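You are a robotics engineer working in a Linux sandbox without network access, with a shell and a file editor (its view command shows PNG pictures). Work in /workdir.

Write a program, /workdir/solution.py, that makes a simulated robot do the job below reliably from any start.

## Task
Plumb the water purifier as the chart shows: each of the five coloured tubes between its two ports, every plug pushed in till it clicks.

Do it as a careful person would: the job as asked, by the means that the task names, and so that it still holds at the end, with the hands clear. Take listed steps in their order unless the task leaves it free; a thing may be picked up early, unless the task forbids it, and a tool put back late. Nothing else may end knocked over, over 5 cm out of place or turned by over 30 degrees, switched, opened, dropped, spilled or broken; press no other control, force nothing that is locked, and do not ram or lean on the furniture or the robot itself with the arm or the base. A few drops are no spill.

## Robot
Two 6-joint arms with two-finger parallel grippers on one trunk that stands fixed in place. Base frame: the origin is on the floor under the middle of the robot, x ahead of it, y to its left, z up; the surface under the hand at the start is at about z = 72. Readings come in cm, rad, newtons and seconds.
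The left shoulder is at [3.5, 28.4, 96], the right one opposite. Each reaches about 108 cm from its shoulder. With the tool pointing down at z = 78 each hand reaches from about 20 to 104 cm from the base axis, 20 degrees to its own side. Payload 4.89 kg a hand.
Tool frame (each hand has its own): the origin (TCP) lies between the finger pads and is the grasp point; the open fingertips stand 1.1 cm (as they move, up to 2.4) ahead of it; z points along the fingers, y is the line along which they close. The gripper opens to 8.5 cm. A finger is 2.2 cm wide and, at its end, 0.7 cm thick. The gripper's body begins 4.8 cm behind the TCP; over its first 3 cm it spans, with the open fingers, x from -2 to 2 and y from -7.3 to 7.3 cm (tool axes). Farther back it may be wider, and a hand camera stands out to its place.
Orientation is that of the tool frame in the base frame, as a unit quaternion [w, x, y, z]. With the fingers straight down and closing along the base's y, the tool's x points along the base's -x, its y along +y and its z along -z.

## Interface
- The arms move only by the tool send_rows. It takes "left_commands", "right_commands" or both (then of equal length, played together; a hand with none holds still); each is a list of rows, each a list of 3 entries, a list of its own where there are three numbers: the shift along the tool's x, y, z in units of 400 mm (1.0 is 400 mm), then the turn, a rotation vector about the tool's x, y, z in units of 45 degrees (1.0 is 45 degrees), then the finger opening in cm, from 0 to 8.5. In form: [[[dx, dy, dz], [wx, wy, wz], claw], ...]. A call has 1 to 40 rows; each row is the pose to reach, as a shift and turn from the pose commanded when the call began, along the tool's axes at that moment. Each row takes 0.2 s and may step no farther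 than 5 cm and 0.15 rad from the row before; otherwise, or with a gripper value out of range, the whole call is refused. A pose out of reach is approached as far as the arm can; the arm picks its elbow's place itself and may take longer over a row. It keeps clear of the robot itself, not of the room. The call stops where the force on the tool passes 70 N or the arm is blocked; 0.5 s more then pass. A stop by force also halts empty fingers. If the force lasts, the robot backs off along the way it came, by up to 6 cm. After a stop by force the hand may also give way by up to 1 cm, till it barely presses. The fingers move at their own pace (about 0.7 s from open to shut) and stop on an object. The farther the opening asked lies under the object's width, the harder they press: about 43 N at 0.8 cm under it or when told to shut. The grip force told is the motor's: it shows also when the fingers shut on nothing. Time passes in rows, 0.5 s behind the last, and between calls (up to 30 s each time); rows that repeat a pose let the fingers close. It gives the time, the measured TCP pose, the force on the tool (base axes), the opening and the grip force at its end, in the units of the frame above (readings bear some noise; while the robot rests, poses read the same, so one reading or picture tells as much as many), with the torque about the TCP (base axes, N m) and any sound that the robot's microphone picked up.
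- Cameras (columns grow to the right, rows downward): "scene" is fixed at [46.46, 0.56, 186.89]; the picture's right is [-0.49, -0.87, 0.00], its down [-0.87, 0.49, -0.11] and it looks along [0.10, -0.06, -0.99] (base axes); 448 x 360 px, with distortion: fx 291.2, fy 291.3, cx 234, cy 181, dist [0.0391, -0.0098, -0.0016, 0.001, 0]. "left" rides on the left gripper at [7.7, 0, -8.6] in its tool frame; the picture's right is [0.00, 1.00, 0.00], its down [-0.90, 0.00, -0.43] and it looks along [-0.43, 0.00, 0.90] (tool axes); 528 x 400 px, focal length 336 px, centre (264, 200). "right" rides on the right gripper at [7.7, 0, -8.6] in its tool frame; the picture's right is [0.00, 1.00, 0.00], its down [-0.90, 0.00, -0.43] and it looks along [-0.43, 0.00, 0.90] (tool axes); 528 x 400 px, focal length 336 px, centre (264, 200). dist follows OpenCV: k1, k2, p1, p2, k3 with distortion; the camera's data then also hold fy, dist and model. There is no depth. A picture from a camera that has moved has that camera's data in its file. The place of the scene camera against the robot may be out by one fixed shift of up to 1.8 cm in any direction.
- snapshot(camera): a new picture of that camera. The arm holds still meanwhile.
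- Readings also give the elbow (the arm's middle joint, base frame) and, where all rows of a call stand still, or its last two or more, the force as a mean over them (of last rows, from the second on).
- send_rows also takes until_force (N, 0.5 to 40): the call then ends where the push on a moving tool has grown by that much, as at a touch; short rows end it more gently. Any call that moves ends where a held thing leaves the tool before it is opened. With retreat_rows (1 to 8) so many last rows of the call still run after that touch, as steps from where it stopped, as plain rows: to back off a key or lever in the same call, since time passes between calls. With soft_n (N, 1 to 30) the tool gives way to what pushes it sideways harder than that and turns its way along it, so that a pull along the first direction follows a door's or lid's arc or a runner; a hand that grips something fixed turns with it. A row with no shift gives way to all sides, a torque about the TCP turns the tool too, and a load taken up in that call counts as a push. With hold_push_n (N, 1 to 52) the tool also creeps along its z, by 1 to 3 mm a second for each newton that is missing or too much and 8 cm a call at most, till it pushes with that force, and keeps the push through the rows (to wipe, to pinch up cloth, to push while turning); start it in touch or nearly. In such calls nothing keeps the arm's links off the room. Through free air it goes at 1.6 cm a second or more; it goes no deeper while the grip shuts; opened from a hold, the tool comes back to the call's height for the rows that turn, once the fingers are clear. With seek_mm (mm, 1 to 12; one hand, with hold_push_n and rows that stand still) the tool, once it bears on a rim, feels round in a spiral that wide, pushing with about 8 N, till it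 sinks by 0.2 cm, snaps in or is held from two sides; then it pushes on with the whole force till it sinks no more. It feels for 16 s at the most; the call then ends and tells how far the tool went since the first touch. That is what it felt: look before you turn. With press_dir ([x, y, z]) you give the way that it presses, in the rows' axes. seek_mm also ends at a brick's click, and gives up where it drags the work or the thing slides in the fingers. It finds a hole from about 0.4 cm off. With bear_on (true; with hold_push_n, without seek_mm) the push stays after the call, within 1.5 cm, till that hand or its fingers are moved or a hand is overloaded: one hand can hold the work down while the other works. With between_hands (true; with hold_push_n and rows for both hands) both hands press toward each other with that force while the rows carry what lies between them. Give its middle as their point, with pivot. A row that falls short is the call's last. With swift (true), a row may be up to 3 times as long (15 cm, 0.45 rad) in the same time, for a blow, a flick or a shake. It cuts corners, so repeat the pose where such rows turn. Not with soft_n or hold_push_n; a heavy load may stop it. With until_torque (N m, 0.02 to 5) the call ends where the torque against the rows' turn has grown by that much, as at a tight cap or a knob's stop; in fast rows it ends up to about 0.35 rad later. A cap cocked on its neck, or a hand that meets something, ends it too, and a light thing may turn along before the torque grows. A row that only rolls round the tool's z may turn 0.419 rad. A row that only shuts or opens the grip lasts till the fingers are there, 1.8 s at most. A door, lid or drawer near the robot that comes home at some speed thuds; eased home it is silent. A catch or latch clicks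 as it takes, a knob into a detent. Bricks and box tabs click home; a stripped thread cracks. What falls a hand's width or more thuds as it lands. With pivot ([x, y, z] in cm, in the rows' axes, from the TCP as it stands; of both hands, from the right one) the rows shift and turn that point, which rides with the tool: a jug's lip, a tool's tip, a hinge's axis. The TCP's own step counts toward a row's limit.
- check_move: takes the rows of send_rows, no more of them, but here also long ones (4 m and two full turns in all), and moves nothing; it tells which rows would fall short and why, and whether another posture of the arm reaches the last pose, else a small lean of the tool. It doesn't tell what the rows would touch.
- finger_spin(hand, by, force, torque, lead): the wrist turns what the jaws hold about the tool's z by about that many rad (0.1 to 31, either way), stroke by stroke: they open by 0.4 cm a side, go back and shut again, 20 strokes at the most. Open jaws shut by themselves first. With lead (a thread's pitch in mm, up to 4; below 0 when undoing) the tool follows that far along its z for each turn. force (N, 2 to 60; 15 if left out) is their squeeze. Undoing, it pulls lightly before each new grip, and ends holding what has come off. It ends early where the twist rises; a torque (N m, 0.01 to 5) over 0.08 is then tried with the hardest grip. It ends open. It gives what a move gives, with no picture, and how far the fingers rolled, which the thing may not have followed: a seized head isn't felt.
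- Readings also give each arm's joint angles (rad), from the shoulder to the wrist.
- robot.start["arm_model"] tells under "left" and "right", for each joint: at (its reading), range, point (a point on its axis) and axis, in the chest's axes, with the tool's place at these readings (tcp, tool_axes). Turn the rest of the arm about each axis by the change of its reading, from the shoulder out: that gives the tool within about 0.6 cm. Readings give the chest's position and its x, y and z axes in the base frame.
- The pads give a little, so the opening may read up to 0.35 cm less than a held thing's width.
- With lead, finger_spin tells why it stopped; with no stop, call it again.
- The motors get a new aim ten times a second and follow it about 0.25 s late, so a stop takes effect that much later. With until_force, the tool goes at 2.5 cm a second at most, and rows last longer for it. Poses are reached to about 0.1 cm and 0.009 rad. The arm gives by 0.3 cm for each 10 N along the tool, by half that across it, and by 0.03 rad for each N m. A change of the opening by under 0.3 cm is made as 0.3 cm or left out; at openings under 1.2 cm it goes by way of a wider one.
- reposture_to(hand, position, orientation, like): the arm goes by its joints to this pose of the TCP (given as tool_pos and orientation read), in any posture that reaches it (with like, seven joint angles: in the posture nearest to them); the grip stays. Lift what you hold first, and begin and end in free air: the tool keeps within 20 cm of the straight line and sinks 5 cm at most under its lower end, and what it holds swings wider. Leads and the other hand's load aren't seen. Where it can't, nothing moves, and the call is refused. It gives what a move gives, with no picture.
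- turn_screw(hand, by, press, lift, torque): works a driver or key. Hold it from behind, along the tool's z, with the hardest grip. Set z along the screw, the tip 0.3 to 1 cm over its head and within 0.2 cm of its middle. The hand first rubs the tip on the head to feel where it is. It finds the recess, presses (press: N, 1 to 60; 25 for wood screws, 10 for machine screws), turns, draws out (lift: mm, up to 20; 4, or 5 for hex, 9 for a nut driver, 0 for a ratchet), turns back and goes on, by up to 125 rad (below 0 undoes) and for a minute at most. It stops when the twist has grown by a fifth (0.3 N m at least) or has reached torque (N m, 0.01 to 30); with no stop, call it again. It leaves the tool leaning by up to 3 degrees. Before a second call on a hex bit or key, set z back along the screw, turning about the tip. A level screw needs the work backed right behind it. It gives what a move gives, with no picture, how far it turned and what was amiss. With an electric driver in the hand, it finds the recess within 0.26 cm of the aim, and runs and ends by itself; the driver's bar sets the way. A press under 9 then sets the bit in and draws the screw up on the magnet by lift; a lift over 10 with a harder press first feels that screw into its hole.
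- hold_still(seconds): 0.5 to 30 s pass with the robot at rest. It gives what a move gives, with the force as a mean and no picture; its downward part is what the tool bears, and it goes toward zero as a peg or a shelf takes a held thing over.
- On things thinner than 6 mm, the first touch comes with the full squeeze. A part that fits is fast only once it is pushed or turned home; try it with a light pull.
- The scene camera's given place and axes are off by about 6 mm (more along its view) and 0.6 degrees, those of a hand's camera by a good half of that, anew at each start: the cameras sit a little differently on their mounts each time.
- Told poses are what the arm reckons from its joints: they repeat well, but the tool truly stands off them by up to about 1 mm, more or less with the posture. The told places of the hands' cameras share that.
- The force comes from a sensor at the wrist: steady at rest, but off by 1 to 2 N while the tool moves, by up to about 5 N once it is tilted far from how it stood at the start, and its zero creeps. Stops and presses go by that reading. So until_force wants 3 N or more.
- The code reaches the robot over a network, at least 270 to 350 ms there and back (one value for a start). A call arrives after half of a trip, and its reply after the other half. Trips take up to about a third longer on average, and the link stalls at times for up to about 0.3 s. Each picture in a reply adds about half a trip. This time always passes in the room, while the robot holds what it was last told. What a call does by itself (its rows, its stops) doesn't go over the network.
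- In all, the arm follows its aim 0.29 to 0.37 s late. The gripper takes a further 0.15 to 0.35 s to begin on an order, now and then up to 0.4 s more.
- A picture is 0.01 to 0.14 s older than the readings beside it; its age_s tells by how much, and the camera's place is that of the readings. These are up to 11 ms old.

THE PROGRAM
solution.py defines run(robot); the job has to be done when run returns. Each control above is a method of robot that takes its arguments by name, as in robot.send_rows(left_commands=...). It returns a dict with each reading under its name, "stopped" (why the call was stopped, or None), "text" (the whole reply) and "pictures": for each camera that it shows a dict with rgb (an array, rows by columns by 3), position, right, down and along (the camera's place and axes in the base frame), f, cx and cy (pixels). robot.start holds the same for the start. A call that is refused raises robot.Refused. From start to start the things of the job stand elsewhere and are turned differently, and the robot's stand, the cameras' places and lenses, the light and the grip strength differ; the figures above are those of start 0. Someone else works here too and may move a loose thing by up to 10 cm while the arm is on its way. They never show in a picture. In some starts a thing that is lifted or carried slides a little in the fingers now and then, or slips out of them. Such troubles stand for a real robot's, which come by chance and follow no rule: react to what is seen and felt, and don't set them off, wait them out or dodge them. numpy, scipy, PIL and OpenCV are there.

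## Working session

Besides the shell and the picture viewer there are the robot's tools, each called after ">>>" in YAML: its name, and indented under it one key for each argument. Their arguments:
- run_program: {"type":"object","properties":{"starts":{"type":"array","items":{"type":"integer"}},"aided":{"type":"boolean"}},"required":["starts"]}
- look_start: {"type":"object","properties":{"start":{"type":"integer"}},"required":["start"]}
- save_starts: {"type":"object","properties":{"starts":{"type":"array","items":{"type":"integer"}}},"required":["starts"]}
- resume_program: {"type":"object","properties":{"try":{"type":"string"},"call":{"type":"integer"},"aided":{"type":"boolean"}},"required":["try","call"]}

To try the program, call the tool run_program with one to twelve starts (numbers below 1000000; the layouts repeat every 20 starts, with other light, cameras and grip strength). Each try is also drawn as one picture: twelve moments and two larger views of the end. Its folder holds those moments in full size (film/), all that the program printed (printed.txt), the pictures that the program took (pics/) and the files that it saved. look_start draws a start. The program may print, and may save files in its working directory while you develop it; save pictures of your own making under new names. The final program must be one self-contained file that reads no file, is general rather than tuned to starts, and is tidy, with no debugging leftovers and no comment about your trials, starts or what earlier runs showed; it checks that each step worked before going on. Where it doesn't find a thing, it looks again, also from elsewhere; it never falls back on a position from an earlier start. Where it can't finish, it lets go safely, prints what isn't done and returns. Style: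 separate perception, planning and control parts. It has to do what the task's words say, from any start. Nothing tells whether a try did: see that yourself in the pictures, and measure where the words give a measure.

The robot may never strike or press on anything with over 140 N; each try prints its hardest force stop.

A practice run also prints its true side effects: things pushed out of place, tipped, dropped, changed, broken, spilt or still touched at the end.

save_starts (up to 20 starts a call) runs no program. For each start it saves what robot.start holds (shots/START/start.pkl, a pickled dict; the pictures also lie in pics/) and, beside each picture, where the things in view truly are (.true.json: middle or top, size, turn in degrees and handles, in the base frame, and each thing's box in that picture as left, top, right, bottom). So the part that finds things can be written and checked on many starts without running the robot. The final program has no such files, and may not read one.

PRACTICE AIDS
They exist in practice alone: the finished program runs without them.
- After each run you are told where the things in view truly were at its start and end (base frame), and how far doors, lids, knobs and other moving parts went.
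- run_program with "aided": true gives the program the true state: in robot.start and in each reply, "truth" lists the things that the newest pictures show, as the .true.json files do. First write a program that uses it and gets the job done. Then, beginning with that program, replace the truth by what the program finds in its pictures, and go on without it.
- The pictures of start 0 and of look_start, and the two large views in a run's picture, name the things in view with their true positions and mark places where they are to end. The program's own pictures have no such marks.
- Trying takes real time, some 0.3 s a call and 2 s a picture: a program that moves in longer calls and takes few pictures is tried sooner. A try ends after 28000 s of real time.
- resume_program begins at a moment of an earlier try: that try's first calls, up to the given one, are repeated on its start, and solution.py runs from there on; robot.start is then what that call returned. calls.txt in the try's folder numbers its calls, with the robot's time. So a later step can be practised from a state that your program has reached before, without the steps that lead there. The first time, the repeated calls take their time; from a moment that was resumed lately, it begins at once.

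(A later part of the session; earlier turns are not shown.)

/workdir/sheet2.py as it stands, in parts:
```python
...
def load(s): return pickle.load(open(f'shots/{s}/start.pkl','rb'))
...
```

View /workdir/v/rest.png

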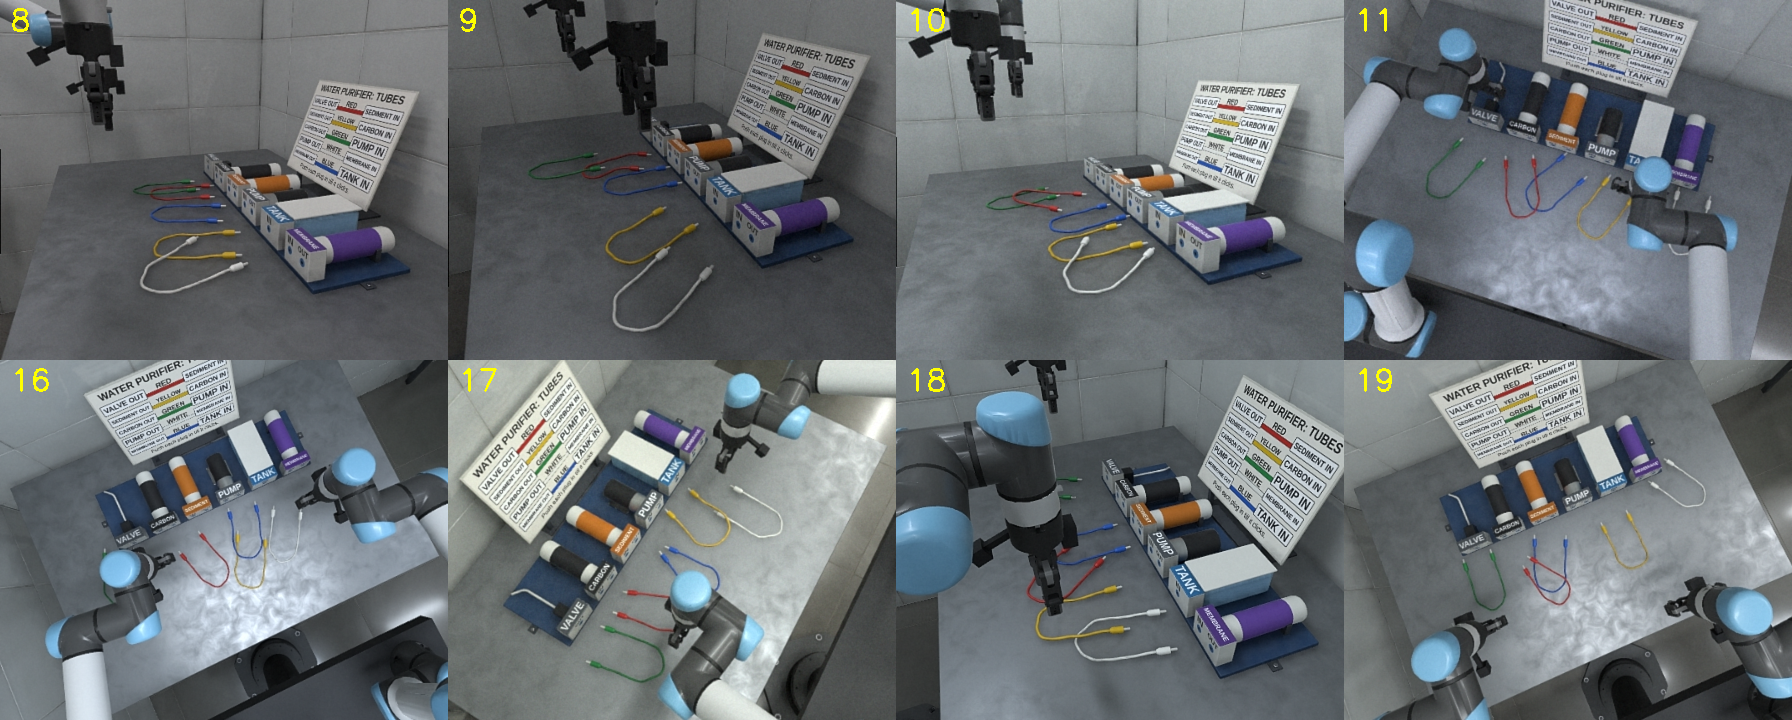

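```bash
cd /workdir; mkdir -p dev; cat > dev/base.py <<'E'
import pickle, time
import numpy as np, cv2
from scipy.spatial.transform import Rotation as Rot

DOWN = np.array([[-1., 0, 0], [0, 1, 0], [0, 0, -1]])
def Rz(a): return Rot.from_rotvec([0, 0, a]).as_matrix()
def Ry(a): return Rot.from_rotvec([0, a, 0]).as_matrix()
def tool(yaw=0., tilt=0.): return Rz(yaw) @ Ry(-tilt) @ DOWN

class Arm:
    def __init__(s, robot, side):
        s.robot, s.side = robot, side
        s.take(robot.start); s.claw = 8.5
    def take(s, r):
        s.r = r
        s.p = np.array(r[s.side + '_tool_pos'], float)
        w, x, y, z = r[s.side + '_orientation']
        s.R = Rot.from_quat([x, y, z, w]).as_matrix()
        return r
    def rows(s, p, R, claw, step=4.0, astep=0.13):
        d = s.R.T @ (np.array(p) - s.p)
        w = Rot.from_matrix(s.R.T @ R).as_rotvec()
        n = int(max(1, np.ceil(np.linalg.norm(d) / step), np.ceil(np.linalg.norm(w) / astep)))
        return [[list(d * k / n / 40), list(w * k / n / (np.pi / 4)), claw] for k in range(1, n + 1)]
    def send(s, rows, **kw):
        t = time.time()
        r = s.take(s.robot.send_rows(**{s.side + '_commands': rows}, **kw))
        print(s.side, 't', r['time_s'], 'p', s.p, 'F', r[s.side + '_wrist_force'], 'M', r[s.side + '_moment'], 'w', r[s.side + '_grip_width'], r[s.side + '_grip_force'], r['stopped'], list(r['pictures']), 'real %.1f' % (time.time() - t))
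        return r
    def move(s, p=None, R=None, claw=None, step=4.0, **kw):
        if claw is not None: s.claw = claw
        return s.send(s.rows(s.p if p is None else p, s.R if R is None else R, s.claw, step), **kw)
    def grip(s, claw):
        s.claw = claw
        return s.send([[[0, 0, 0], [0, 0, 0], claw]])
    def snap(s, name, cam=None):
        cam = cam or s.side
        t = time.time()
        r = s.take(s.robot.snapshot(camera=cam))
        pickle.dump(r, open(name + '.pkl', 'wb'))
        print('snap', name, r['time_s'], 'real %.1f' % (time.time() - t))
        return r['pictures'][cam]
E
cat > dev/e1.py <<'E'
def run(robot):
    np.set_printoptions(precision=2, suppress=True)
    L, R = Arm(robot, 'left'), Arm(robot, 'right')
    r = R.move([60, -28, 90], tool(0, 0.6)); print(r['text']); R.snap('a1')
    R.move([68, -30, 86], tool(0, 0.6)); R.snap('a2')
    R.move([68, -20, 86], tool(0, 0.6)); R.snap('a3')
    R.move([68, -5, 90], tool(0, 0.3)); R.snap('a4')
    R.move([70.4, -35.7, 82], tool(0, 0)); R.snap('a5')
    L.move([60, 20, 92], tool(0, 0.6)); L.snap('a6')
    a = np.radians(-2)
    u = np.array([np.cos(a), np.sin(a), 0])
    g = np.array([70.4, -35.7, 72.7]) - 0.6 * u
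    R.move(g + [0, 0, 5], tool(a, 0), 3.5); R.snap('a7')
    r = R.move(g + [0, 0, 0.5], until_force=5); print(r['text']); R.snap('a8')
    R.move(R.p + [0, 0, 0.3])
    r = R.grip(0); print(r['text']); R.snap('a9')
    R.move(R.p + [-2, 0, 4]); R.snap('a10'); R.snap('a11', 'scene')
    print(robot.check_move(right_commands=R.rows(R.p + [40, 0, 0], R.R, 0, 10)))
E
cat dev/base.py dev/e1.py > solution.py
```

```text
(no output)
```

>>> run_program:
  starts: [0]
  aided: true

```text
start 0: the program crashed; ended at 2 s after 2 calls; force stops 0; side effects: none; picture: runs/002_start0/film.png
truly, at the start (base frame, cm): red tube middle [56.4, 10.2, 72.6]; red plug middle [65.4, 18.6, 72.7], turned -69.0 degrees; red plug middle [67.5, 11.7, 72.8], turned -55.0 degrees; yellow tube middle [50.1, -22.0, 72.4]; yellow plug middle [59.6, -14.0, 72.7], turned -74.0 degrees; yellow plug middle [62.4, -24.0, 72.7], turned -74.0 degrees; green tube middle [53.3, 31.8, 72.4]; green plug middle [65.3, 34.9, 72.7], turned -100.0 degrees; green plug middle [63.5, 24.7, 72.7], turned -100.0 degrees; white tube middle [59.3, -31.0, 72.4]; white plug middle [70.8, -25.3, 72.7], turned -92.0 degrees; white plug middle [70.4, -35.7, 72.7], turned -92.0 degrees; blue tube middle [58.4, 0.7, 72.6]; blue plug middle [70.0, 2.9, 72.7], turned -105.0 degrees; blue plug middle [68.9, -6.0, 72.7], turned -100.0 degrees
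truly, at the end (base frame, cm): red tube middle [56.4, 10.2, 72.6]; red plug middle [65.4, 18.6, 72.7], turned -69.0 degrees; red plug middle [67.5, 11.7, 72.8], turned -55.0 degrees; yellow tube middle [50.1, -22.0, 72.4]; yellow plug middle [59.6, -14.0, 72.7], turned -74.0 degrees; yellow plug middle [62.4, -24.0, 72.7], turned -74.0 degrees; green tube middle [53.3, 31.8, 72.4]; green plug middle [65.3, 34.9, 72.7], turned -100.0 degrees; green plug middle [63.5, 24.7, 72.7], turned -100.0 degrees; white tube middle [59.3, -31.0, 72.4]; white plug middle [70.8, -25.3, 72.7], turned -92.0 degrees; white plug middle [70.4, -35.7, 72.7], turned -92.0 degrees; blue tube middle [58.4, 0.7, 72.6]; blue plug middle [70.0, 2.9, 72.7], turned -105.0 degrees; blue plug middle [68.9, -6.0, 72.7], turned -100.0 degrees
right t 1.8 p [ 60.02 -28.03  90.09] F [-1.7, -0.6, 0.2] M [0.0, -0.22, 0.05] w 8.51 0.0 None [] real 1.4
time_s: 1.8
left_tool_pos: [52.42, 19.91, 106.13]
left_orientation: [0.001, 0.0, 1.0, 0.001]
left_wrist_force: [0.1, 0.1, -0.1]
left_moment: [-0.01, 0.01, 0.03]
left_grip_width: 8.51
left_grip_force: 0.0
left_joint angles: [0.182, 0.03, 0.0, 1.751, 1.782, 1.573, 0.182]
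left_elbow: [7.1, 41.08, 138.5]
right_tool_pos: [60.02, -28.03, 90.09]
right_orientation: [0.296, 0.0, 0.955, -0.001]
right_wrist_force: [-1.7, -0.6, 0.2]
right_moment: [0.0, -0.22, 0.05]
right_grip_width: 8.51
right_grip_force: 0.0
right_joint angles: [0.016, 0.255, 0.0, 2.304, 3.159, 1.581, 0.012]
right_elbow: [16.69, -41.08, 137.11]
right joints allow a turn about the tool's z of: [2.967, -2.967]
chest position: [-0.02, 0.0, 96.0]
chest axes: [[1.0, 0.0, 0.0], [0.0, 1.0, -0.0001], [0.0, 0.0001, 1.0]]
Traceback (most recent call last):
  File "solution.py", line 46, in run
    r = R.move([60, -28, 90], tool(0, 0.6)); print(r['text']); R.snap('a1')
                                                               ~~~~~~^^^^^^
  File "solution.py", line 39, in snap
    r = s.take(s.robot.snapshot(camera=cam))
  File "solution.py", line 16, in take
    s.p = np.array(r[s.side + '_tool_pos'], float)
                   ~^^^^^^^^^^^^^^^^^^^^^^
KeyError: 'right_tool_pos'
```

```bash
cd /workdir; sed -i 's/r = s.take(s.robot.snapshot(camera=cam))/r = s.robot.snapshot(camera=cam); r["pose"] = (s.p, s.R); r.setdefault("time_s", 0)/' dev/base.py; cat dev/base.py dev/e1.py > solution.py
```

```text
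(no output)
```

>>> run_program:
  starts: [0]
  aided: true

```text
start 0: the program ran to its end; ended at 26 s after 23 calls; force stops 0; side effects: pu white tube b is still touched; picture: runs/003_start0/film.png
truly, at the start (base frame, cm): red tube middle [56.4, 10.2, 72.6]; red plug middle [65.4, 18.6, 72.7], turned -69.0 degrees; red plug middle [67.5, 11.7, 72.8], turned -55.0 degrees; yellow tube middle [50.1, -22.0, 72.4]; yellow plug middle [59.6, -14.0, 72.7], turned -74.0 degrees; yellow plug middle [62.4, -24.0, 72.7], turned -74.0 degrees; green tube middle [53.3, 31.8, 72.4]; green plug middle [65.3, 34.9, 72.7], turned -100.0 degrees; green plug middle [63.5, 24.7, 72.7], turned -100.0 degrees; white tube middle [59.3, -31.0, 72.4]; white plug middle [70.8, -25.3, 72.7], turned -92.0 degrees; white plug middle [70.4, -35.7, 72.7], turned -92.0 degrees; blue tube middle [58.4, 0.7, 72.6]; blue plug middle [70.0, 2.9, 72.7], turned -105.0 degrees; blue plug middle [68.9, -6.0, 72.7], turned -100.0 degrees
truly, at the end (base frame, cm): red tube middle [56.4, 10.2, 72.6]; red plug middle [65.4, 18.6, 72.7], turned -69.0 degrees; red plug middle [67.5, 11.7, 72.8], turned -55.0 degrees; yellow tube middle [50.1, -22.0, 72.4]; yellow plug middle [59.6, -14.0, 72.7], turned -74.0 degrees; yellow plug middle [62.4, -24.0, 72.7], turned -74.0 degrees; green tube middle [53.3, 31.8, 72.4]; green plug middle [65.3, 34.9, 72.7], turned -100.0 degrees; green plug middle [63.5, 24.7, 72.7], turned -100.0 degrees; white tube middle [58.4, -30.9, 73.6]; white plug middle [70.8, -25.2, 72.7], turned -90.0 degrees; white plug middle [68.4, -35.7, 76.8], turned -92.0 degrees; blue tube middle [58.4, 0.7, 72.6]; blue plug middle [70.0, 2.9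, 72.7], turned -105.0 degrees; blue plug middle [68.9, -6.0, 72.7], turned -100.0 degrees
fall short: row 4, 5 (row 4: joint 3 at its end (1 is at the shoulder); short by 1.6 cm and 0.0 rad; no clear posture reaches the last pose from here)', 'right hand would fall short': 'row 4, 5 (row 4: joint 3 at its end (1 is at the shoulder); short by 1.6 cm and 0.0 rad; no clear posture reaches the last pose from here)', 'truth': [{'name': 'red tube', 'centre': [56.4, 10.2, 72.6], 'corners': [[49.5, 11.0, 72.3], [52.6, 4.4, 72.4], [65.8, 10.5, 73.0], [63.5, 17.9, 72.7]], 'top_z': 73.1}, {'name': 'red plug', 'centre': [65.4, 18.6, 72.7], 'size': [1.5, 1.5, 4.5], 'yaw': -69.0, 'tilt': 90, 'foot_top_z': [72.0, 73.5]}, {'name': 'red plug', 'centre': [67.5, 11.7, 72.8], 'size': [1.5, 1.5, 4.5], 'yaw': -55.0, 'tilt': 85, 'foot_top_z': [71.8, 73.8]}, {'name': 'yellow tube', 'centre': [50.1, -22.0, 72.4], 'corners': [[43.7, -19.8, 72.3], [45.7, -27.6, 72.3], [60.4, -24.5, 72.7], [57.6, -14.5, 72.7]], 'top_z': 72.8}, {'name': 'yellow plug', 'centre': [59.6, -14.0, 72.7], 'size': [1.5, 1.5, 4.5], 'yaw': -74.0, 'tilt': 90, 'foot_top_z': [72.0, 73.5]}, {'name': 'yellow plug', 'centre': [62.4, -24.0, 72.7], 'size': [1.5, 1.5, 4.5], 'yaw': -74.0, 'tilt': 90, 'foot_top_z': [72.0, 73.5]}, {'name': 'green tube', 'centre': [53.3, 31.8, 72.4], 'corners': [[46.8, 29.5, 72.3], [61.5, 25.0, 72.7], [63.3, 35.3, 72.7], [47.6, 35.5, 72.3]], 'top_z': 72.8}, {'name': 'green plug', 'centre': [65.3, 34.9, 72.7], 'size': [1.5, 1.5, 4.5], 'yaw': -100.0, 'tilt': 90, 'foot_top_z': [72.0, 73.5]}, {'name': 'green plug', 'centre': [63.5, 24.7, 72.7], 'size': [1.5, 1.5, 4.5], 'yaw': -100.0, 'tilt': 90, 'foot_top_z': [72.0, 73.5]}, {'name': 'white tube', 'centre': [58.4, -30.9, 73.6], 'corners': [[51.6, -29.3, 72.3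], [52.7, -35.1, 73.6], [66.3, -35.7, 76.8], [68.7, -25.2, 72.7]], 'top_z': 76.8}, {'name': 'white plug', 'centre': [70.8, -25.2, 72.7], 'size': [1.5, 1.5, 4.5], 'yaw': -90.0, 'tilt': 90, 'foot_top_z': [71.9, 73.6]}, {'name': 'white plug', 'centre': [68.4, -35.7, 76.8], 'size': [1.5, 1.5, 4.5], 'yaw': -92.0, 'tilt': 90, 'foot_top_z': [76.0, 77.5]}, {'name': 'blue tube', 'centre': [58.4, 0.7, 72.6], 'corners': [[52.8, -2.7, 72.6], [66.9, -5.6, 72.7], [68.0, 3.4, 72.7], [53.5, 5.4, 72.9]], 'top_z': 73.0}, {'name': 'blue plug', 'centre': [70.0, 2.9, 72.7], 'size': [1.5, 1.5, 4.5], 'yaw': -105.0, 'tilt': 90, 'foot_top_z': [72.0, 73.5]}, {'name': 'blue plug', 'centre': [68.9, -6.0, 72.7], 'size': [1.5, 1.5, 4.5], 'yaw': -100.0, 'tilt': 90, 'foot_top_z': [71.9, 73.5]}], 'pictures': {}}
```

```bash
cd /workdir; ls runs/003_start0 runs/003_start0/*/; grep -E "^(right t|left t|snap)" runs/003_start0/printed.txt | cut -c1-200; cat runs/003_start0/calls.txt | cut -c1-150 | head -8; cat > dev/mont.py <<'E'
import sys,cv2,numpy as np
def mont(ims,cols,out,labels=None):
    h=max(i.shape[0] for i in ims); w=max(i.shape[1] for i in ims)
    ims=[cv2.copyMakeBorder(i,0,h-i.shape[0],0,w-i.shape[1],0) for i in ims]
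    if labels:
        for i,l in zip(ims,labels): cv2.putText(i,str(l),(4,16),0,0.55,(0,255,255),1,cv2.LINE_AA)
    while len(ims)%cols: ims.append(np.zeros_like(ims[0]))
    cv2.imwrite(out,np.vstack([np.hstack(ims[k:k+cols]) for k in range(0,len(ims),cols)]))
if __name__=='__main__':
    fs=sys.argv[3:]
    mont([cv2.imread(f) for f in fs],int(sys.argv[2]),sys.argv[1],[f.split('/')[-1][:-4] for f in fs])
E
python3 dev/mont.py v/m.png 3 $(ls runs/003_start0/pics/*.png | grep -v 000_)
```

```text
runs/003_start0:
a1.pkl
a10.pkl
a11.pkl
a2.pkl
a3.pkl
a4.pkl
a5.pkl
a6.pkl
a7.pkl
a8.pkl
a9.pkl
calls.txt
film
film.png
pics
printed.txt
solution.py

runs/003_start0/film/:
00_0s.png
01_6s.png
02_6s.png
03_11s.png
04_11s.png
05_16s.png
06_16s.png
07_23s.png
08_23s.png
09_25s.png
10_25s.png
11_26s.png

runs/003_start0/pics/:
000_left.json
000_left.png
000_right.json
000_right.png
000_scene.json
000_scene.png
002_right.json
002_right.png
004_right.json
004_right.png
007_right.json
007_right.png
009_right.json
009_right.png
012_right.json
012_right.png
014_left.json
014_left.png
016_right.json
016_right.png
019_right.json
019_right.png
023_right.json
023_right.png
025_right.json
025_right.png
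026_scene.json
026_scene.png
right t 1.8 p [ 60.02 -28.03  90.09] F [-1.7, -0.6, 0.2] M [0.0, -0.22, 0.05] w 8.51 0.0 None [] real 1.3
snap a1 0 real 0.7
right t 3.9 p [ 67.94 -29.94  85.92] F [-1.6, -0.2, 0.1] M [-0.04, -0.23, 0.01] w 8.51 0.0 None [] real 1.3
snap a2 0 real 0.6
right t 6.0 p [ 68.06 -20.04  86.07] F [-1.1, -0.8, 0.4] M [0.03, -0.15, 0.05] w 8.51 0.1 None [] real 1.3
snap a3 0 real 0.7
right t 8.2 p [67.87 -4.99 90.14] F [-0.1, -0.1, -0.7] M [-0.01, -0.06, 0.01] w 8.51 0.0 None [] real 1.3
snap a4 0 real 0.6
right t 11.3 p [ 70.46 -35.76  81.88] F [-0.2, -0.2, 0.4] M [0.05, -0.01, 0.0] w 8.51 0.0 None [] real 2.0
snap a5 0 real 0.7
left t 13.7 p [59.98 19.97 92.08] F [-1.0, 1.5, 0.8] M [-0.17, -0.1, -0.14] w 8.51 0.2 None [] real 1.5
snap a6 0 real 0.6
right t 16.1 p [ 69.82 -35.68  77.73] F [-0.3, 0.0, 0.7] M [0.01, -0.04, 0.02] w 3.55 0.0 None [] real 1.4
snap a7 0 real 0.6
right t 19.3 p [ 69.88 -35.66  74.23] F [0.0, -0.2, 1.1] M [0.08, 0.03, 0.01] w 3.55 0.2 stopped in row 2 (right hand): the force on the tool changed by as much as was asked; the commanded pose now li
snap a8 0 real 0.7
right t 21.0 p [ 69.84 -35.65  74.53] F [0.1, -0.2, -0.4] M [0.03, 0.01, -0.01] w 3.55 0.1 None [] real 1.0
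right t 22.8 p [ 69.85 -35.65  74.52] F [-0.3, -0.6, 0.0] M [0.09, -0.05, -0.01] w 1.47 42.8 None [] real 1.8
snap a9 0 real 0.9
right t 24.6 p [ 67.83 -35.65  78.54] F [0.0, -0.1, -0.4] M [0.0, -0.01, -0.01] w 1.47 42.4 None [] real 3.0
snap a10 0 real 1.1
snap a11 0 real 1.0
1 1.8 s send_rows
2 2.2 s snapshot
3 3.9 s send_rows
4 4.3 s snapshot
5 6.0 s send_rows
6 6.3 s snapshot
7 8.2 s send_rows
8 8.6 s snapshot
```

View /workdir/v/m.png

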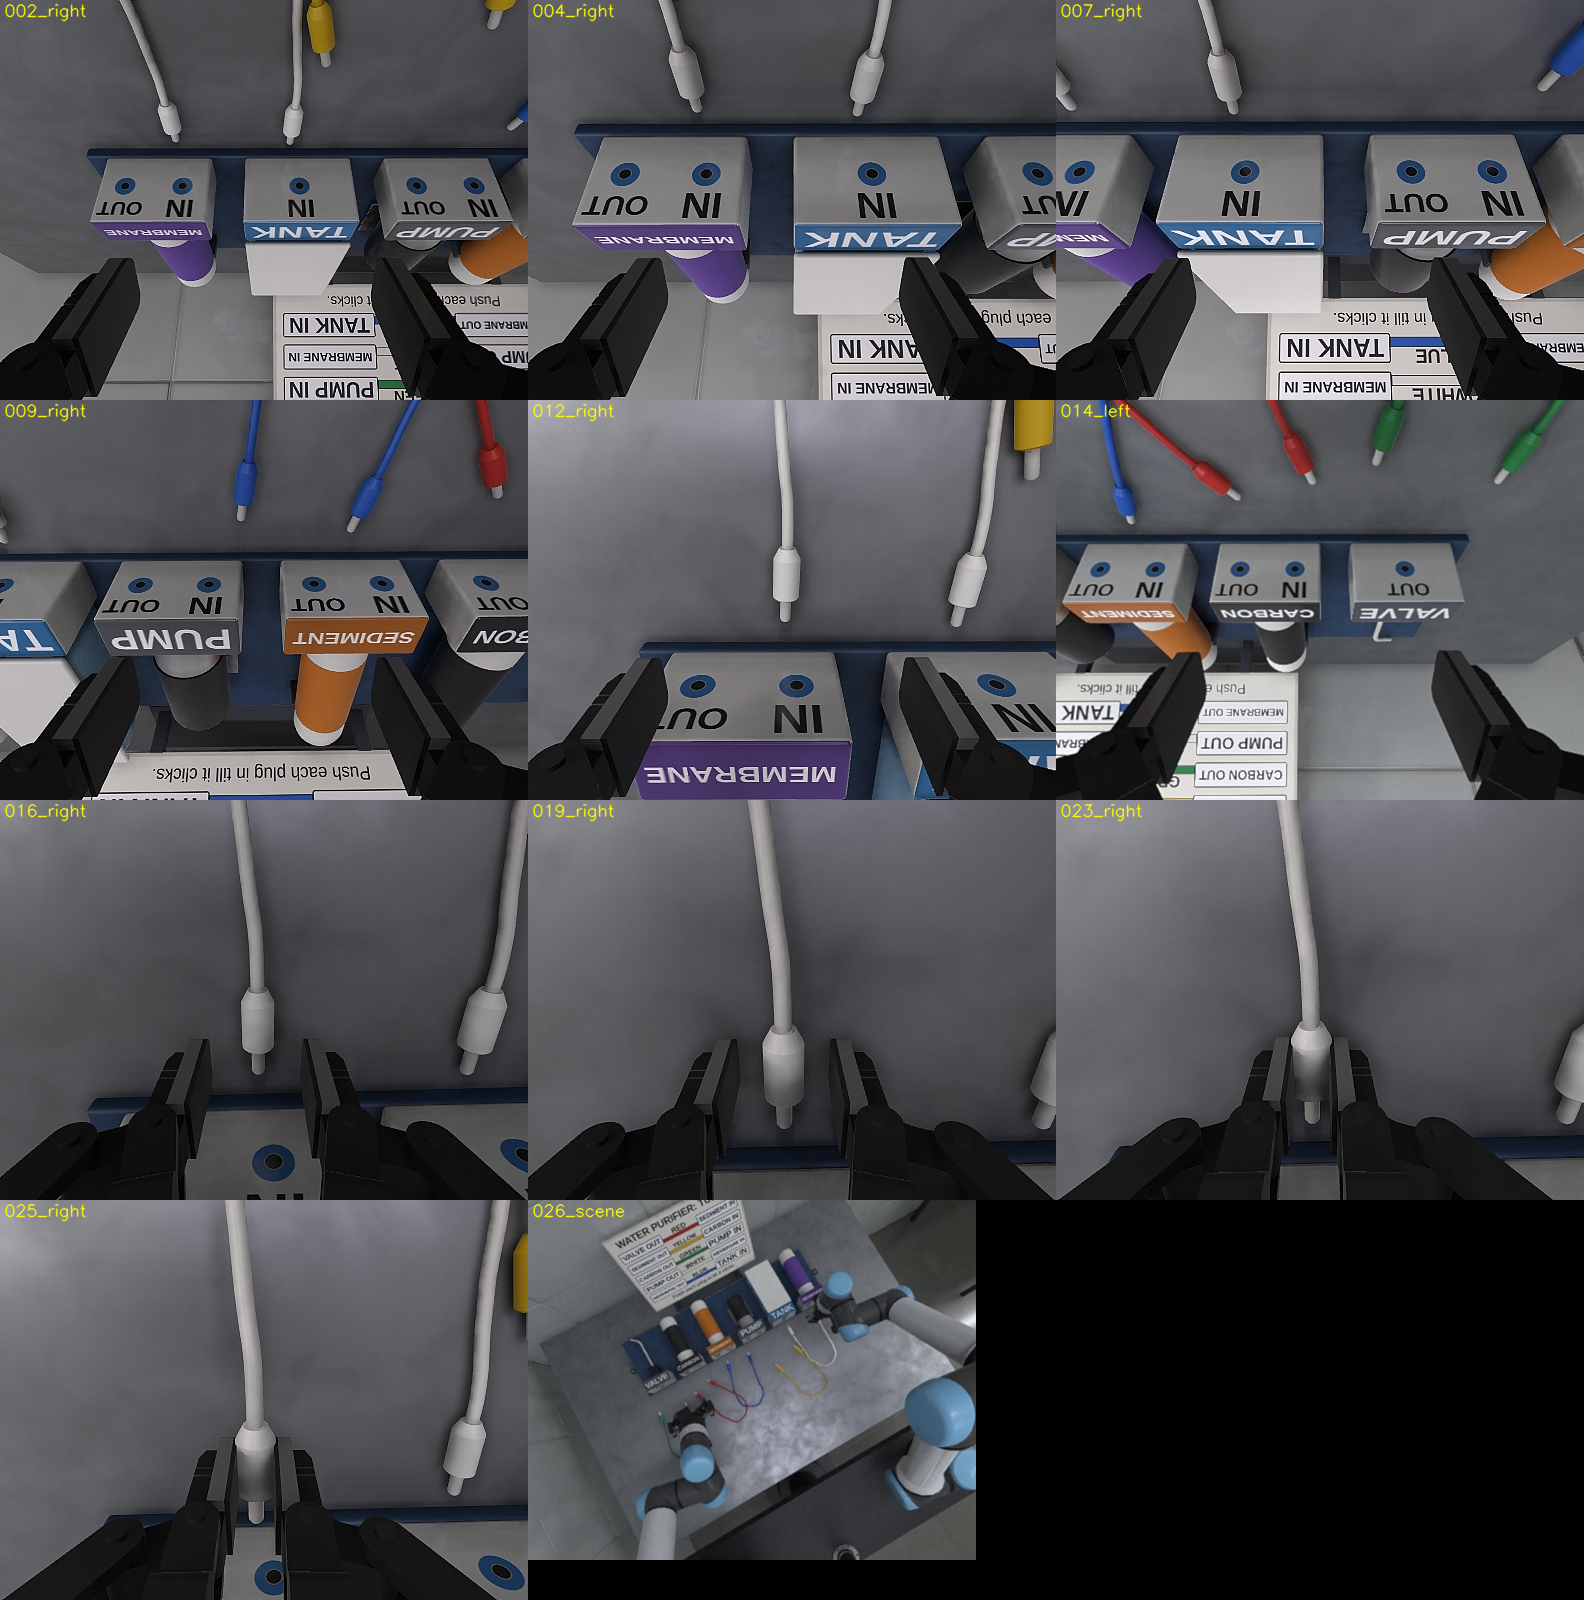

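```bash
cd /workdir; grep -m1 -A0 "stopped in row 2" runs/003_start0/printed.txt | cut -c100-600; cat > dev/g1.py <<'E'
import pickle,numpy as np,cv2
from scipy.optimize import least_squares
from scipy.spatial.transform import Rotation as Rot
np.set_printoptions(precision=3,suppress=True,linewidth=160)
def rings(rgb):
    f=cv2.GaussianBlur(rgb.astype(np.float32),(0,0),0.7)
    b=(f[...,2]-f[...,0])/(f.sum(2)/3+15)
    m=(b>0.45).astype(np.uint8)
    n,lab,st,cen=cv2.connectedComponentsWithStats(m)
    out=[]
    for i in range(1,n):
        x,y,w,h,a=st[i]
        if a<30 or a>3000 or x==0 or y==0 or x+w>=528 or y+h>=400: continue
        c=max(cv2.findContours((lab==i).astype(np.uint8),cv2.RETR_EXTERNAL,cv2.CHAIN_APPROX_NONE)[0],key=len)
        if len(c)<10: continue
        (cx,cy),(A,B),ang=cv2.fitEllipse(c)
        if abs(cv2.contourArea(c)/(np.pi*A*B/4)-1)>0.04 or min(A,B)/max(A,B)<0.4: continue
        if f[int(round(cy)),int(round(cx))].mean()>45: continue
        out.append((cx,cy,A,B))
    return out
P=[]
for k in ['a1','a2','a3','a4','a5','a6','a7']:
    r=pickle.load(open(f'runs/003_start0/{k}.pkl','rb'))
    c,p=list(r['pictures'].items())[0]
    o=rings(p['rgb']); P.append((c,p,o))
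    tp,tR=r['pose']
    print(k,c,tR.T@(p['position']-tp),tR.T@p['along'])
    for (u,v,A,B) in o:
        d=p['along']+p['right']*(u-p['cx'])/p['f']+p['down']*(v-p['cy'])/p['f']
        X=p['position']+d*(76.5-p['position'][2])/d[2]
        print('   ',np.array([u,v,A,B]),X)
pickle.dump(P,open('/tmp/P.pkl','wb'))
print(r.keys())
E
python3 dev/g1.py
```

```text
 row 2 (right hand): the force on the tool changed by as much as was asked; the commanded pose now lies on the row's line, as far along as the tool got [] real 2.2
a1 right [ 7.777  0.088 -8.534] [-0.429  0.001  0.903]
    [124.721 185.689  14.414  19.486] [ 74.202 -40.443  76.5  ]
    [181.844 185.76   14.564  18.466] [ 74.205 -35.321  76.5  ]
    [299.17  185.582  15.354  18.163] [ 74.158 -24.807  76.5  ]
    [416.12  185.439  14.39   19.505] [ 74.117 -14.358  76.5  ]
    [473.643 185.357  13.788  20.421] [74.094 -9.231 76.5  ]
a2 right [ 7.77   0.098 -8.556] [-0.431  0.001  0.902]
    [ 96.691 173.993  20.307  28.7  ] [ 74.273 -40.425  76.5  ]
    [177.736 173.897  21.414  27.095] [ 74.256 -35.291  76.5  ]
    [343.459 173.69   21.523  27.327] [ 74.219 -24.818  76.5  ]
    [509.064 173.445  19.085  30.177] [ 74.177 -14.389  76.5  ]
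a3 right [ 7.835  0.057 -8.538] [-0.429  0.002  0.903]
    [ 23.238 171.858  19.057  30.073] [ 74.235 -35.186  76.5  ]
    [188.606 171.795  21.165  27.165] [ 74.199 -24.733  76.5  ]
    [354.439 171.466  21.235  27.317] [ 74.133 -14.296  76.5  ]
    [435.865 171.521  20.124  28.946] [74.125 -9.185 76.5  ]
a4 right [ 7.727  0.014 -8.504] [-0.43   0.004  0.903]
    [313.623 183.776  13.567  22.167] [74.248 -1.052 76.5  ]
    [381.461 183.279  13.042  23.128] [74.222  4.08  76.5  ]
    [485.6   182.615  11.319  25.253] [74.191 11.983 76.5  ]
    [139.9   184.902  13.25   23.14 ] [ 74.3   -14.144  76.5  ]
    [208.662 184.45   13.292  22.286] [74.279 -8.972 76.5  ]
a5 right [ 7.693  0.129 -8.505] [-0.43  -0.002  0.903]
    [169.33  285.895  20.401  34.275] [ 74.357 -40.531  76.5  ]
    [268.315 285.481  20.975  32.135] [ 74.326 -35.38   76.5  ]
    [468.391 285.219  17.21   39.039] [ 74.303 -24.923  76.5  ]
a6 left [ 7.608  0.08  -8.515] [-0.43   0.     0.903]
    [ 43.782 169.212  12.028  19.172] [74.845 -0.626 76.5  ]
    [ 98.884 169.066  12.289  18.621] [74.79   4.572 76.5  ]
    [183.524 168.672  12.854  17.45 ] [74.678 12.536 76.5  ]
    [238.651 168.591  13.377  16.944] [74.634 17.699 76.5  ]
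    [348.5   168.5    12.97   17.712] [74.557 27.961 76.5  ]
a7 right [ 7.712  0.084 -8.55 ] [-0.43   0.001  0.903]
    [273.429 362.236  34.616  40.446] [ 74.268 -35.326  76.5  ]
dict_keys(['stopped', 'text', 'taken', 'truth', 'pictures', 'pose', 'time_s'])
```

```bash
cd /workdir; cat > dev/e2.py <<'E'
def run(robot):
    np.set_printoptions(precision=2, suppress=True)
    L, R = Arm(robot, 'left'), Arm(robot, 'right')
    def go(A, p, Rm, claw=None):
        if claw is not None: A.claw = claw
        rows = A.rows(p, Rm, A.claw)
        A.send(rows + rows[-1:] * 3)
        print('   err', A.p - p, Rot.from_matrix(A.R @ Rm.T).as_rotvec() * 100)
    for A, sg in ((R, -1), (L, 1)):
        k = 0
        for (x, y, z, yaw, tilt) in [(60, 26, 90, 0, .6), (66, 26, 88, .5, .3), (66, 26, 88, -.5, .3), (68, 24, 86, 0, 0), (68, 24, 84, 0, .6),
                                     (68, 8, 86, 0, 0), (64, 4, 90, -.4 * sg, .3), (64, 4, 90, .4 * sg, .3), (66, 0, 84, 0, .5), (56, 0, 92, 0, .5)]:
            go(A, np.array([x, sg * y - 4, z]), tool(yaw, tilt)); A.snap(f'{A.side}{k}'); k += 1
        if A is R: go(A, np.array([45, -45, 100]), tool())
E
cat dev/base.py dev/e2.py > solution.py
```

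```text
(no output)
```

>>> run_program:
  starts: [0]

```text
start 0: the program ran to its end; ended at 65 s after 41 calls; force stops 0; side effects: none; picture: runs/004_start0/film.png
truly, at the start (base frame, cm): red tube middle [56.4, 10.2, 72.6]; red plug middle [65.4, 18.6, 72.7], turned -69.0 degrees; red plug middle [67.5, 11.7, 72.8], turned -55.0 degrees; yellow tube middle [50.1, -22.0, 72.4]; yellow plug middle [59.6, -14.0, 72.7], turned -74.0 degrees; yellow plug middle [62.4, -24.0, 72.7], turned -74.0 degrees; green tube middle [53.3, 31.8, 72.4]; green plug middle [65.3, 34.9, 72.7], turned -100.0 degrees; green plug middle [63.5, 24.7, 72.7], turned -100.0 degrees; white tube middle [59.3, -31.0, 72.4]; white plug middle [70.8, -25.3, 72.7], turned -92.0 degrees; white plug middle [70.4, -35.7, 72.7], turned -92.0 degrees; blue tube middle [58.4, 0.7, 72.6]; blue plug middle [70.0, 2.9, 72.7], turned -105.0 degrees; blue plug middle [68.9, -6.0, 72.7], turned -100.0 degrees
truly, at the end (base frame, cm): red tube middle [56.4, 10.2, 72.6]; red plug middle [65.4, 18.6, 72.7], turned -69.0 degrees; red plug middle [67.5, 11.7, 72.8], turned -55.0 degrees; yellow tube middle [50.1, -22.0, 72.4]; yellow plug middle [59.6, -14.0, 72.7], turned -74.0 degrees; yellow plug middle [62.4, -24.0, 72.7], turned -74.0 degrees; green tube middle [53.3, 31.8, 72.4]; green plug middle [65.3, 34.9, 72.7], turned -100.0 degrees; green plug middle [63.5, 24.7, 72.7], turned -100.0 degrees; white tube middle [59.3, -31.0, 72.4]; white plug middle [70.8, -25.3, 72.7], turned -92.0 degrees; white plug middle [70.4, -35.7, 72.7], turned -92.0 degrees; blue tube middle [58.4, 0.7, 72.6]; blue plug middle [70.0, 2.9, 72.7], turned -105.0 degrees; blue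 plug middle [68.9, -6.0, 72.7], turned -100.0 degrees
11, 0.01] w 8.51 0.1 None [] real 1.9
   err [ 0.03  0.05 -0.06] [-0.5   0.39  0.46]
snap right6 0 real 0.6
right t 24.6 p [64.03 -8.03 89.99] F [-0.9, -0.2, -0.1] M [-0.02, -0.15, 0.03] w 8.51 0.1 None [] real 2.1
   err [ 0.03 -0.03 -0.01] [ 0.21 -0.56  0.15]
snap right7 0 real 0.7
right t 27.3 p [65.95 -4.05 84.01] F [-1.3, -0.4, 0.2] M [-0.02, -0.19, 0.02] w 8.51 0.1 None [] real 1.7
   err [-0.05 -0.05  0.01] [ 0.24 -0.11 -0.14]
snap right8 0 real 0.6
right t 30.2 p [55.99 -3.96 91.99] F [-0.8, -0.4, -0.1] M [0.0, -0.14, 0.05] w 8.51 0.1 None [] real 1.7
   err [-0.01  0.04 -0.01] [-0.39  0.28 -0.1 ]
snap right9 0 real 0.7
right t 34.4 p [ 45.08 -45.    99.92] F [-0.2, -0.1, -0.1] M [0.03, -0.02, 0.0] w 8.51 0.0 None [] real 2.7
   err [ 0.08  0.   -0.08] [0.8 0.  0.4]
left t 37.0 p [60.06 21.98 90.04] F [-1.0, 1.2, 0.4] M [-0.15, -0.1, -0.11] w 8.51 0.0 None [] real 1.8
   err [ 0.06 -0.02  0.04] [0.19 0.33 0.06]
snap left0 0 real 0.7
left t 40.0 p [65.95 21.95 87.95] F [-0.1, 1.4, 0.4] M [-0.2, -0.02, -0.09] w 8.51 0.0 None [] real 1.9
   err [-0.05 -0.05 -0.05] [ 0.16 -0.41 -0.33]
snap left1 0 real 0.6
left t 43.6 p [65.99 22.06 88.04] F [-0.2, 0.5, -0.3] M [-0.07, -0.04, 0.0] w 8.51 0.1 None [] real 2.3
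   err [-0.01  0.06  0.04] [-0.11 -0.22  0.32]
snap left2 0 real 0.7
left t 46.6 p [67.96 19.93 86.02] F [0.9, 0.7, 0.3] M [-0.08, 0.12, 0.01] w 8.51 0.0 None [] real 1.8
   err [-0.04 -0.07  0.02] [ 0.  -0.2  0. ]
snap left3 0 real 0.6
left t 49.7 p [68.05 20.01 83.94] F [-0.3, 1.9, 0.6] M [-0.22, -0.02, -0.17] w 8.51 0.0 None [] real 1.8
   err [ 0.05  0.01 -0.06] [ 0.06  0.33 -0.19]
snap left4 0 real 0.9
left t 52.7 p [67.95  4.01 86.07] F [0.3, 1.0, 0.0] M [-0.12, 0.05, 0.01] w 8.51 0.1 None [] real 1.8
   err [-0.05  0.01  0.07] [-0.4 -0.2  0.4]
snap left5 0 real 0.7
left t 55.6 p [64.08  0.03 90.08] F [-0.2, 0.8, -0.3] M [-0.09, -0.06, -0.04] w 8.51 0.1 None [] real 1.7
   err [0.08 0.03 0.08] [ 0.04  0.28 -0.32]
snap left6 0 real 0.7
left t 59.1 p [64.03 -0.02 89.93] F [-0.3, 1.3, 0.3] M [-0.17, -0.04, -0.09] w 8.51 0.0 None [] real 2.2
   err [ 0.03 -0.02 -0.07] [-0.28  0.06 -0.56]
snap left7 0 real 0.7
left t 61.9 p [65.97 -3.95 84.  ] F [-0.2, 2.0, 0.6] M [-0.21, 0.0, -0.15] w 8.51 0.0 None [] real 1.7
   err [-0.03  0.05  0.  ] [ 0.33 -0.11  1.12]
snap left8 0 real 0.7
left t 64.7 p [56.02 -3.95 92.03] F [-0.2, 1.3, 0.1] M [-0.12, -0.05, -0.11] w 8.51 0.2 None [] real 1.7
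   err [0.02 0.05 0.03] [ 0.24  0.08 -0.14]
snap left9 0 real 0.6
```

```bash
cd /workdir; cat > dev/g2.py <<'E'
import pickle,numpy as np,cv2
from scipy.optimize import least_squares
from scipy.spatial.transform import Rotation as Rot
np.set_printoptions(precision=3,suppress=True,linewidth=160)
src=open('dev/g1.py').read(); exec(src[src.index('def rings'):src.index('P=[]')])
Y0=np.array([27.9,17.5,12.3,4.2,-1,-9.1,-14.3,-24.8,-35.3,-40.5])
obs=[]
for h,side in enumerate(['left','right']):
    for k in range(10):
        p=pickle.load(open(f'runs/004_start0/{side}{k}.pkl','rb'))['pictures'][side]
        C=np.array([p['right'],p['down'],p['along']]).T
        n=0
        for (u,v,A,B) in rings(p['rgb']):
            d=C@[(u-p['cx'])/p['f'],(v-p['cy'])/p['f'],1]
            X=p['position']+d*(76.5-p['position'][2])/d[2]
            j=np.argmin(abs(Y0-X[1]))
            if abs(Y0[j]-X[1])<1.5 and abs(X[0]-74.4)<1.5: obs.append((h,k,j,p['position'],C,u,v)); n+=1
        print(side,k,n,end='; ')
def res(q,pp):
    x,y,z,a=q[:4]; Y=np.r_[Y0[0],q[4:13]]; r=[]
    for h,k,j,pos,C,u,v in obs:
        e=q[13+6*h:19+6*h]
        X=np.array([x-np.sin(a)*Y[j],y+np.cos(a)*Y[j],z])
        c=Rot.from_rotvec(e[3:]).as_matrix().T@(C.T@(X-pos)-e[:3])
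        r+= [336.2*c[0]/c[2]+264-pp-u,336.2*c[1]/c[2]+200-pp-v]
    return np.r_[r,q[13:16]/1,q[19:22]/1]
for pp in (0,.5):
    s=least_squares(res,np.r_[74.3,0,76.5,0,Y0[1:],np.zeros(12)],args=(pp,))
    q=s.x; Y=np.r_[Y0[0],q[4:13]]
    print('\n',q[:4],Y-(Y[3]+Y[6])/2,np.diff(Y),q[13:19],q[19:],np.std(s.fun))
r=s.fun[:-6].reshape(-1,2)
for h in (0,1):
    for k in range(10):
        m=[i for i,o in enumerate(obs) if o[0]==h and o[1]==k]
        print(h,k,r[m].mean(0),r[m].std(0))
E
python3 dev/g2.py; python3 - <<'E'
import cv2,numpy as np
d='/workdir/runs/003_start0/pics/'
a=cv2.imread(d+'016_right.png')[160:400,180:340];b=cv2.imread(d+'019_right.png')[160:400,180:340];c=cv2.imread(d+'025_right.png')[160:400,180:340]
im=cv2.resize(np.hstack([a,b,c]),None,fx=3.5,fy=3.5,interpolation=cv2.INTER_CUBIC)
cv2.imwrite('/workdir/v/m.png',(255*(im/255.)**0.75).astype(np.uint8))
E
```

```text
left 0 5; left 1 3; left 2 3; left 3 1; left 4 3; left 5 3; left 6 5; left 7 5; left 8 5; left 9 7; right 0 5; right 1 3; right 2 3; right 3 4; right 4 4; right 5 4; right 6 5; right 7 5; right 8 5; right 9 7; 
 [74.532  0.267 76.435 -0.001] [ 32.831  22.416  17.216   9.2     3.989  -4.005  -9.2   -19.805 -30.392 -35.572] [-10.415  -5.201  -8.016  -5.211  -7.994  -5.195 -10.605 -10.587  -5.18 ] [ 0.058 -0.023 -0.329  0.002  0.001  0.006] [ 0.31   0.07  -0.018 -0.003  0.001  0.003] 0.4630092048122858

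 [74.535  0.262 76.438 -0.001] [ 32.831  22.417  17.213   9.201   3.991  -4.003  -9.201 -19.805 -30.393 -35.579] [-10.414  -5.204  -8.012  -5.21   -7.994  -5.198 -10.603 -10.589  -5.186] [ 0.039 -0.019 -0.328  0.004  0.     0.006] [ 0.296  0.071 -0.025 -0.001 -0.     0.003] 0.46149121737986887
0 0 [-0.273  0.344] [0.377 0.128]
0 1 [0.687 0.144] [0.025 0.063]
0 2 [-1.049  0.545] [0.061 0.051]
0 3 [0.288 0.773] [0. 0.]
0 4 [ 0.034 -0.227] [0.305 0.048]
0 5 [0.15  0.198] [0.08  0.065]
0 6 [-0.752  0.026] [0.074 0.063]
0 7 [ 0.778 -0.369] [0.134 0.13 ]
0 8 [ 0.029 -0.133] [0.376 0.094]
0 9 [ 0.148 -0.357] [0.265 0.122]
1 0 [-0.41  -0.274] [0.265 0.079]
1 1 [-0.654 -0.025] [0.092 0.038]
1 2 [ 0.924 -0.661] [0.175 0.122]
1 3 [ 0.09  -0.233] [0.217 0.074]
1 4 [-0.382 -0.097] [0.344 0.062]
1 5 [ 0.328 -0.149] [0.184 0.098]
1 6 [-0.795  0.219] [0.068 0.131]
1 7 [0.887 0.187] [0.196 0.145]
1 8 [-0.154  0.388] [0.266 0.054]
1 9 [0.252 0.248] [0.046 0.02 ]
```

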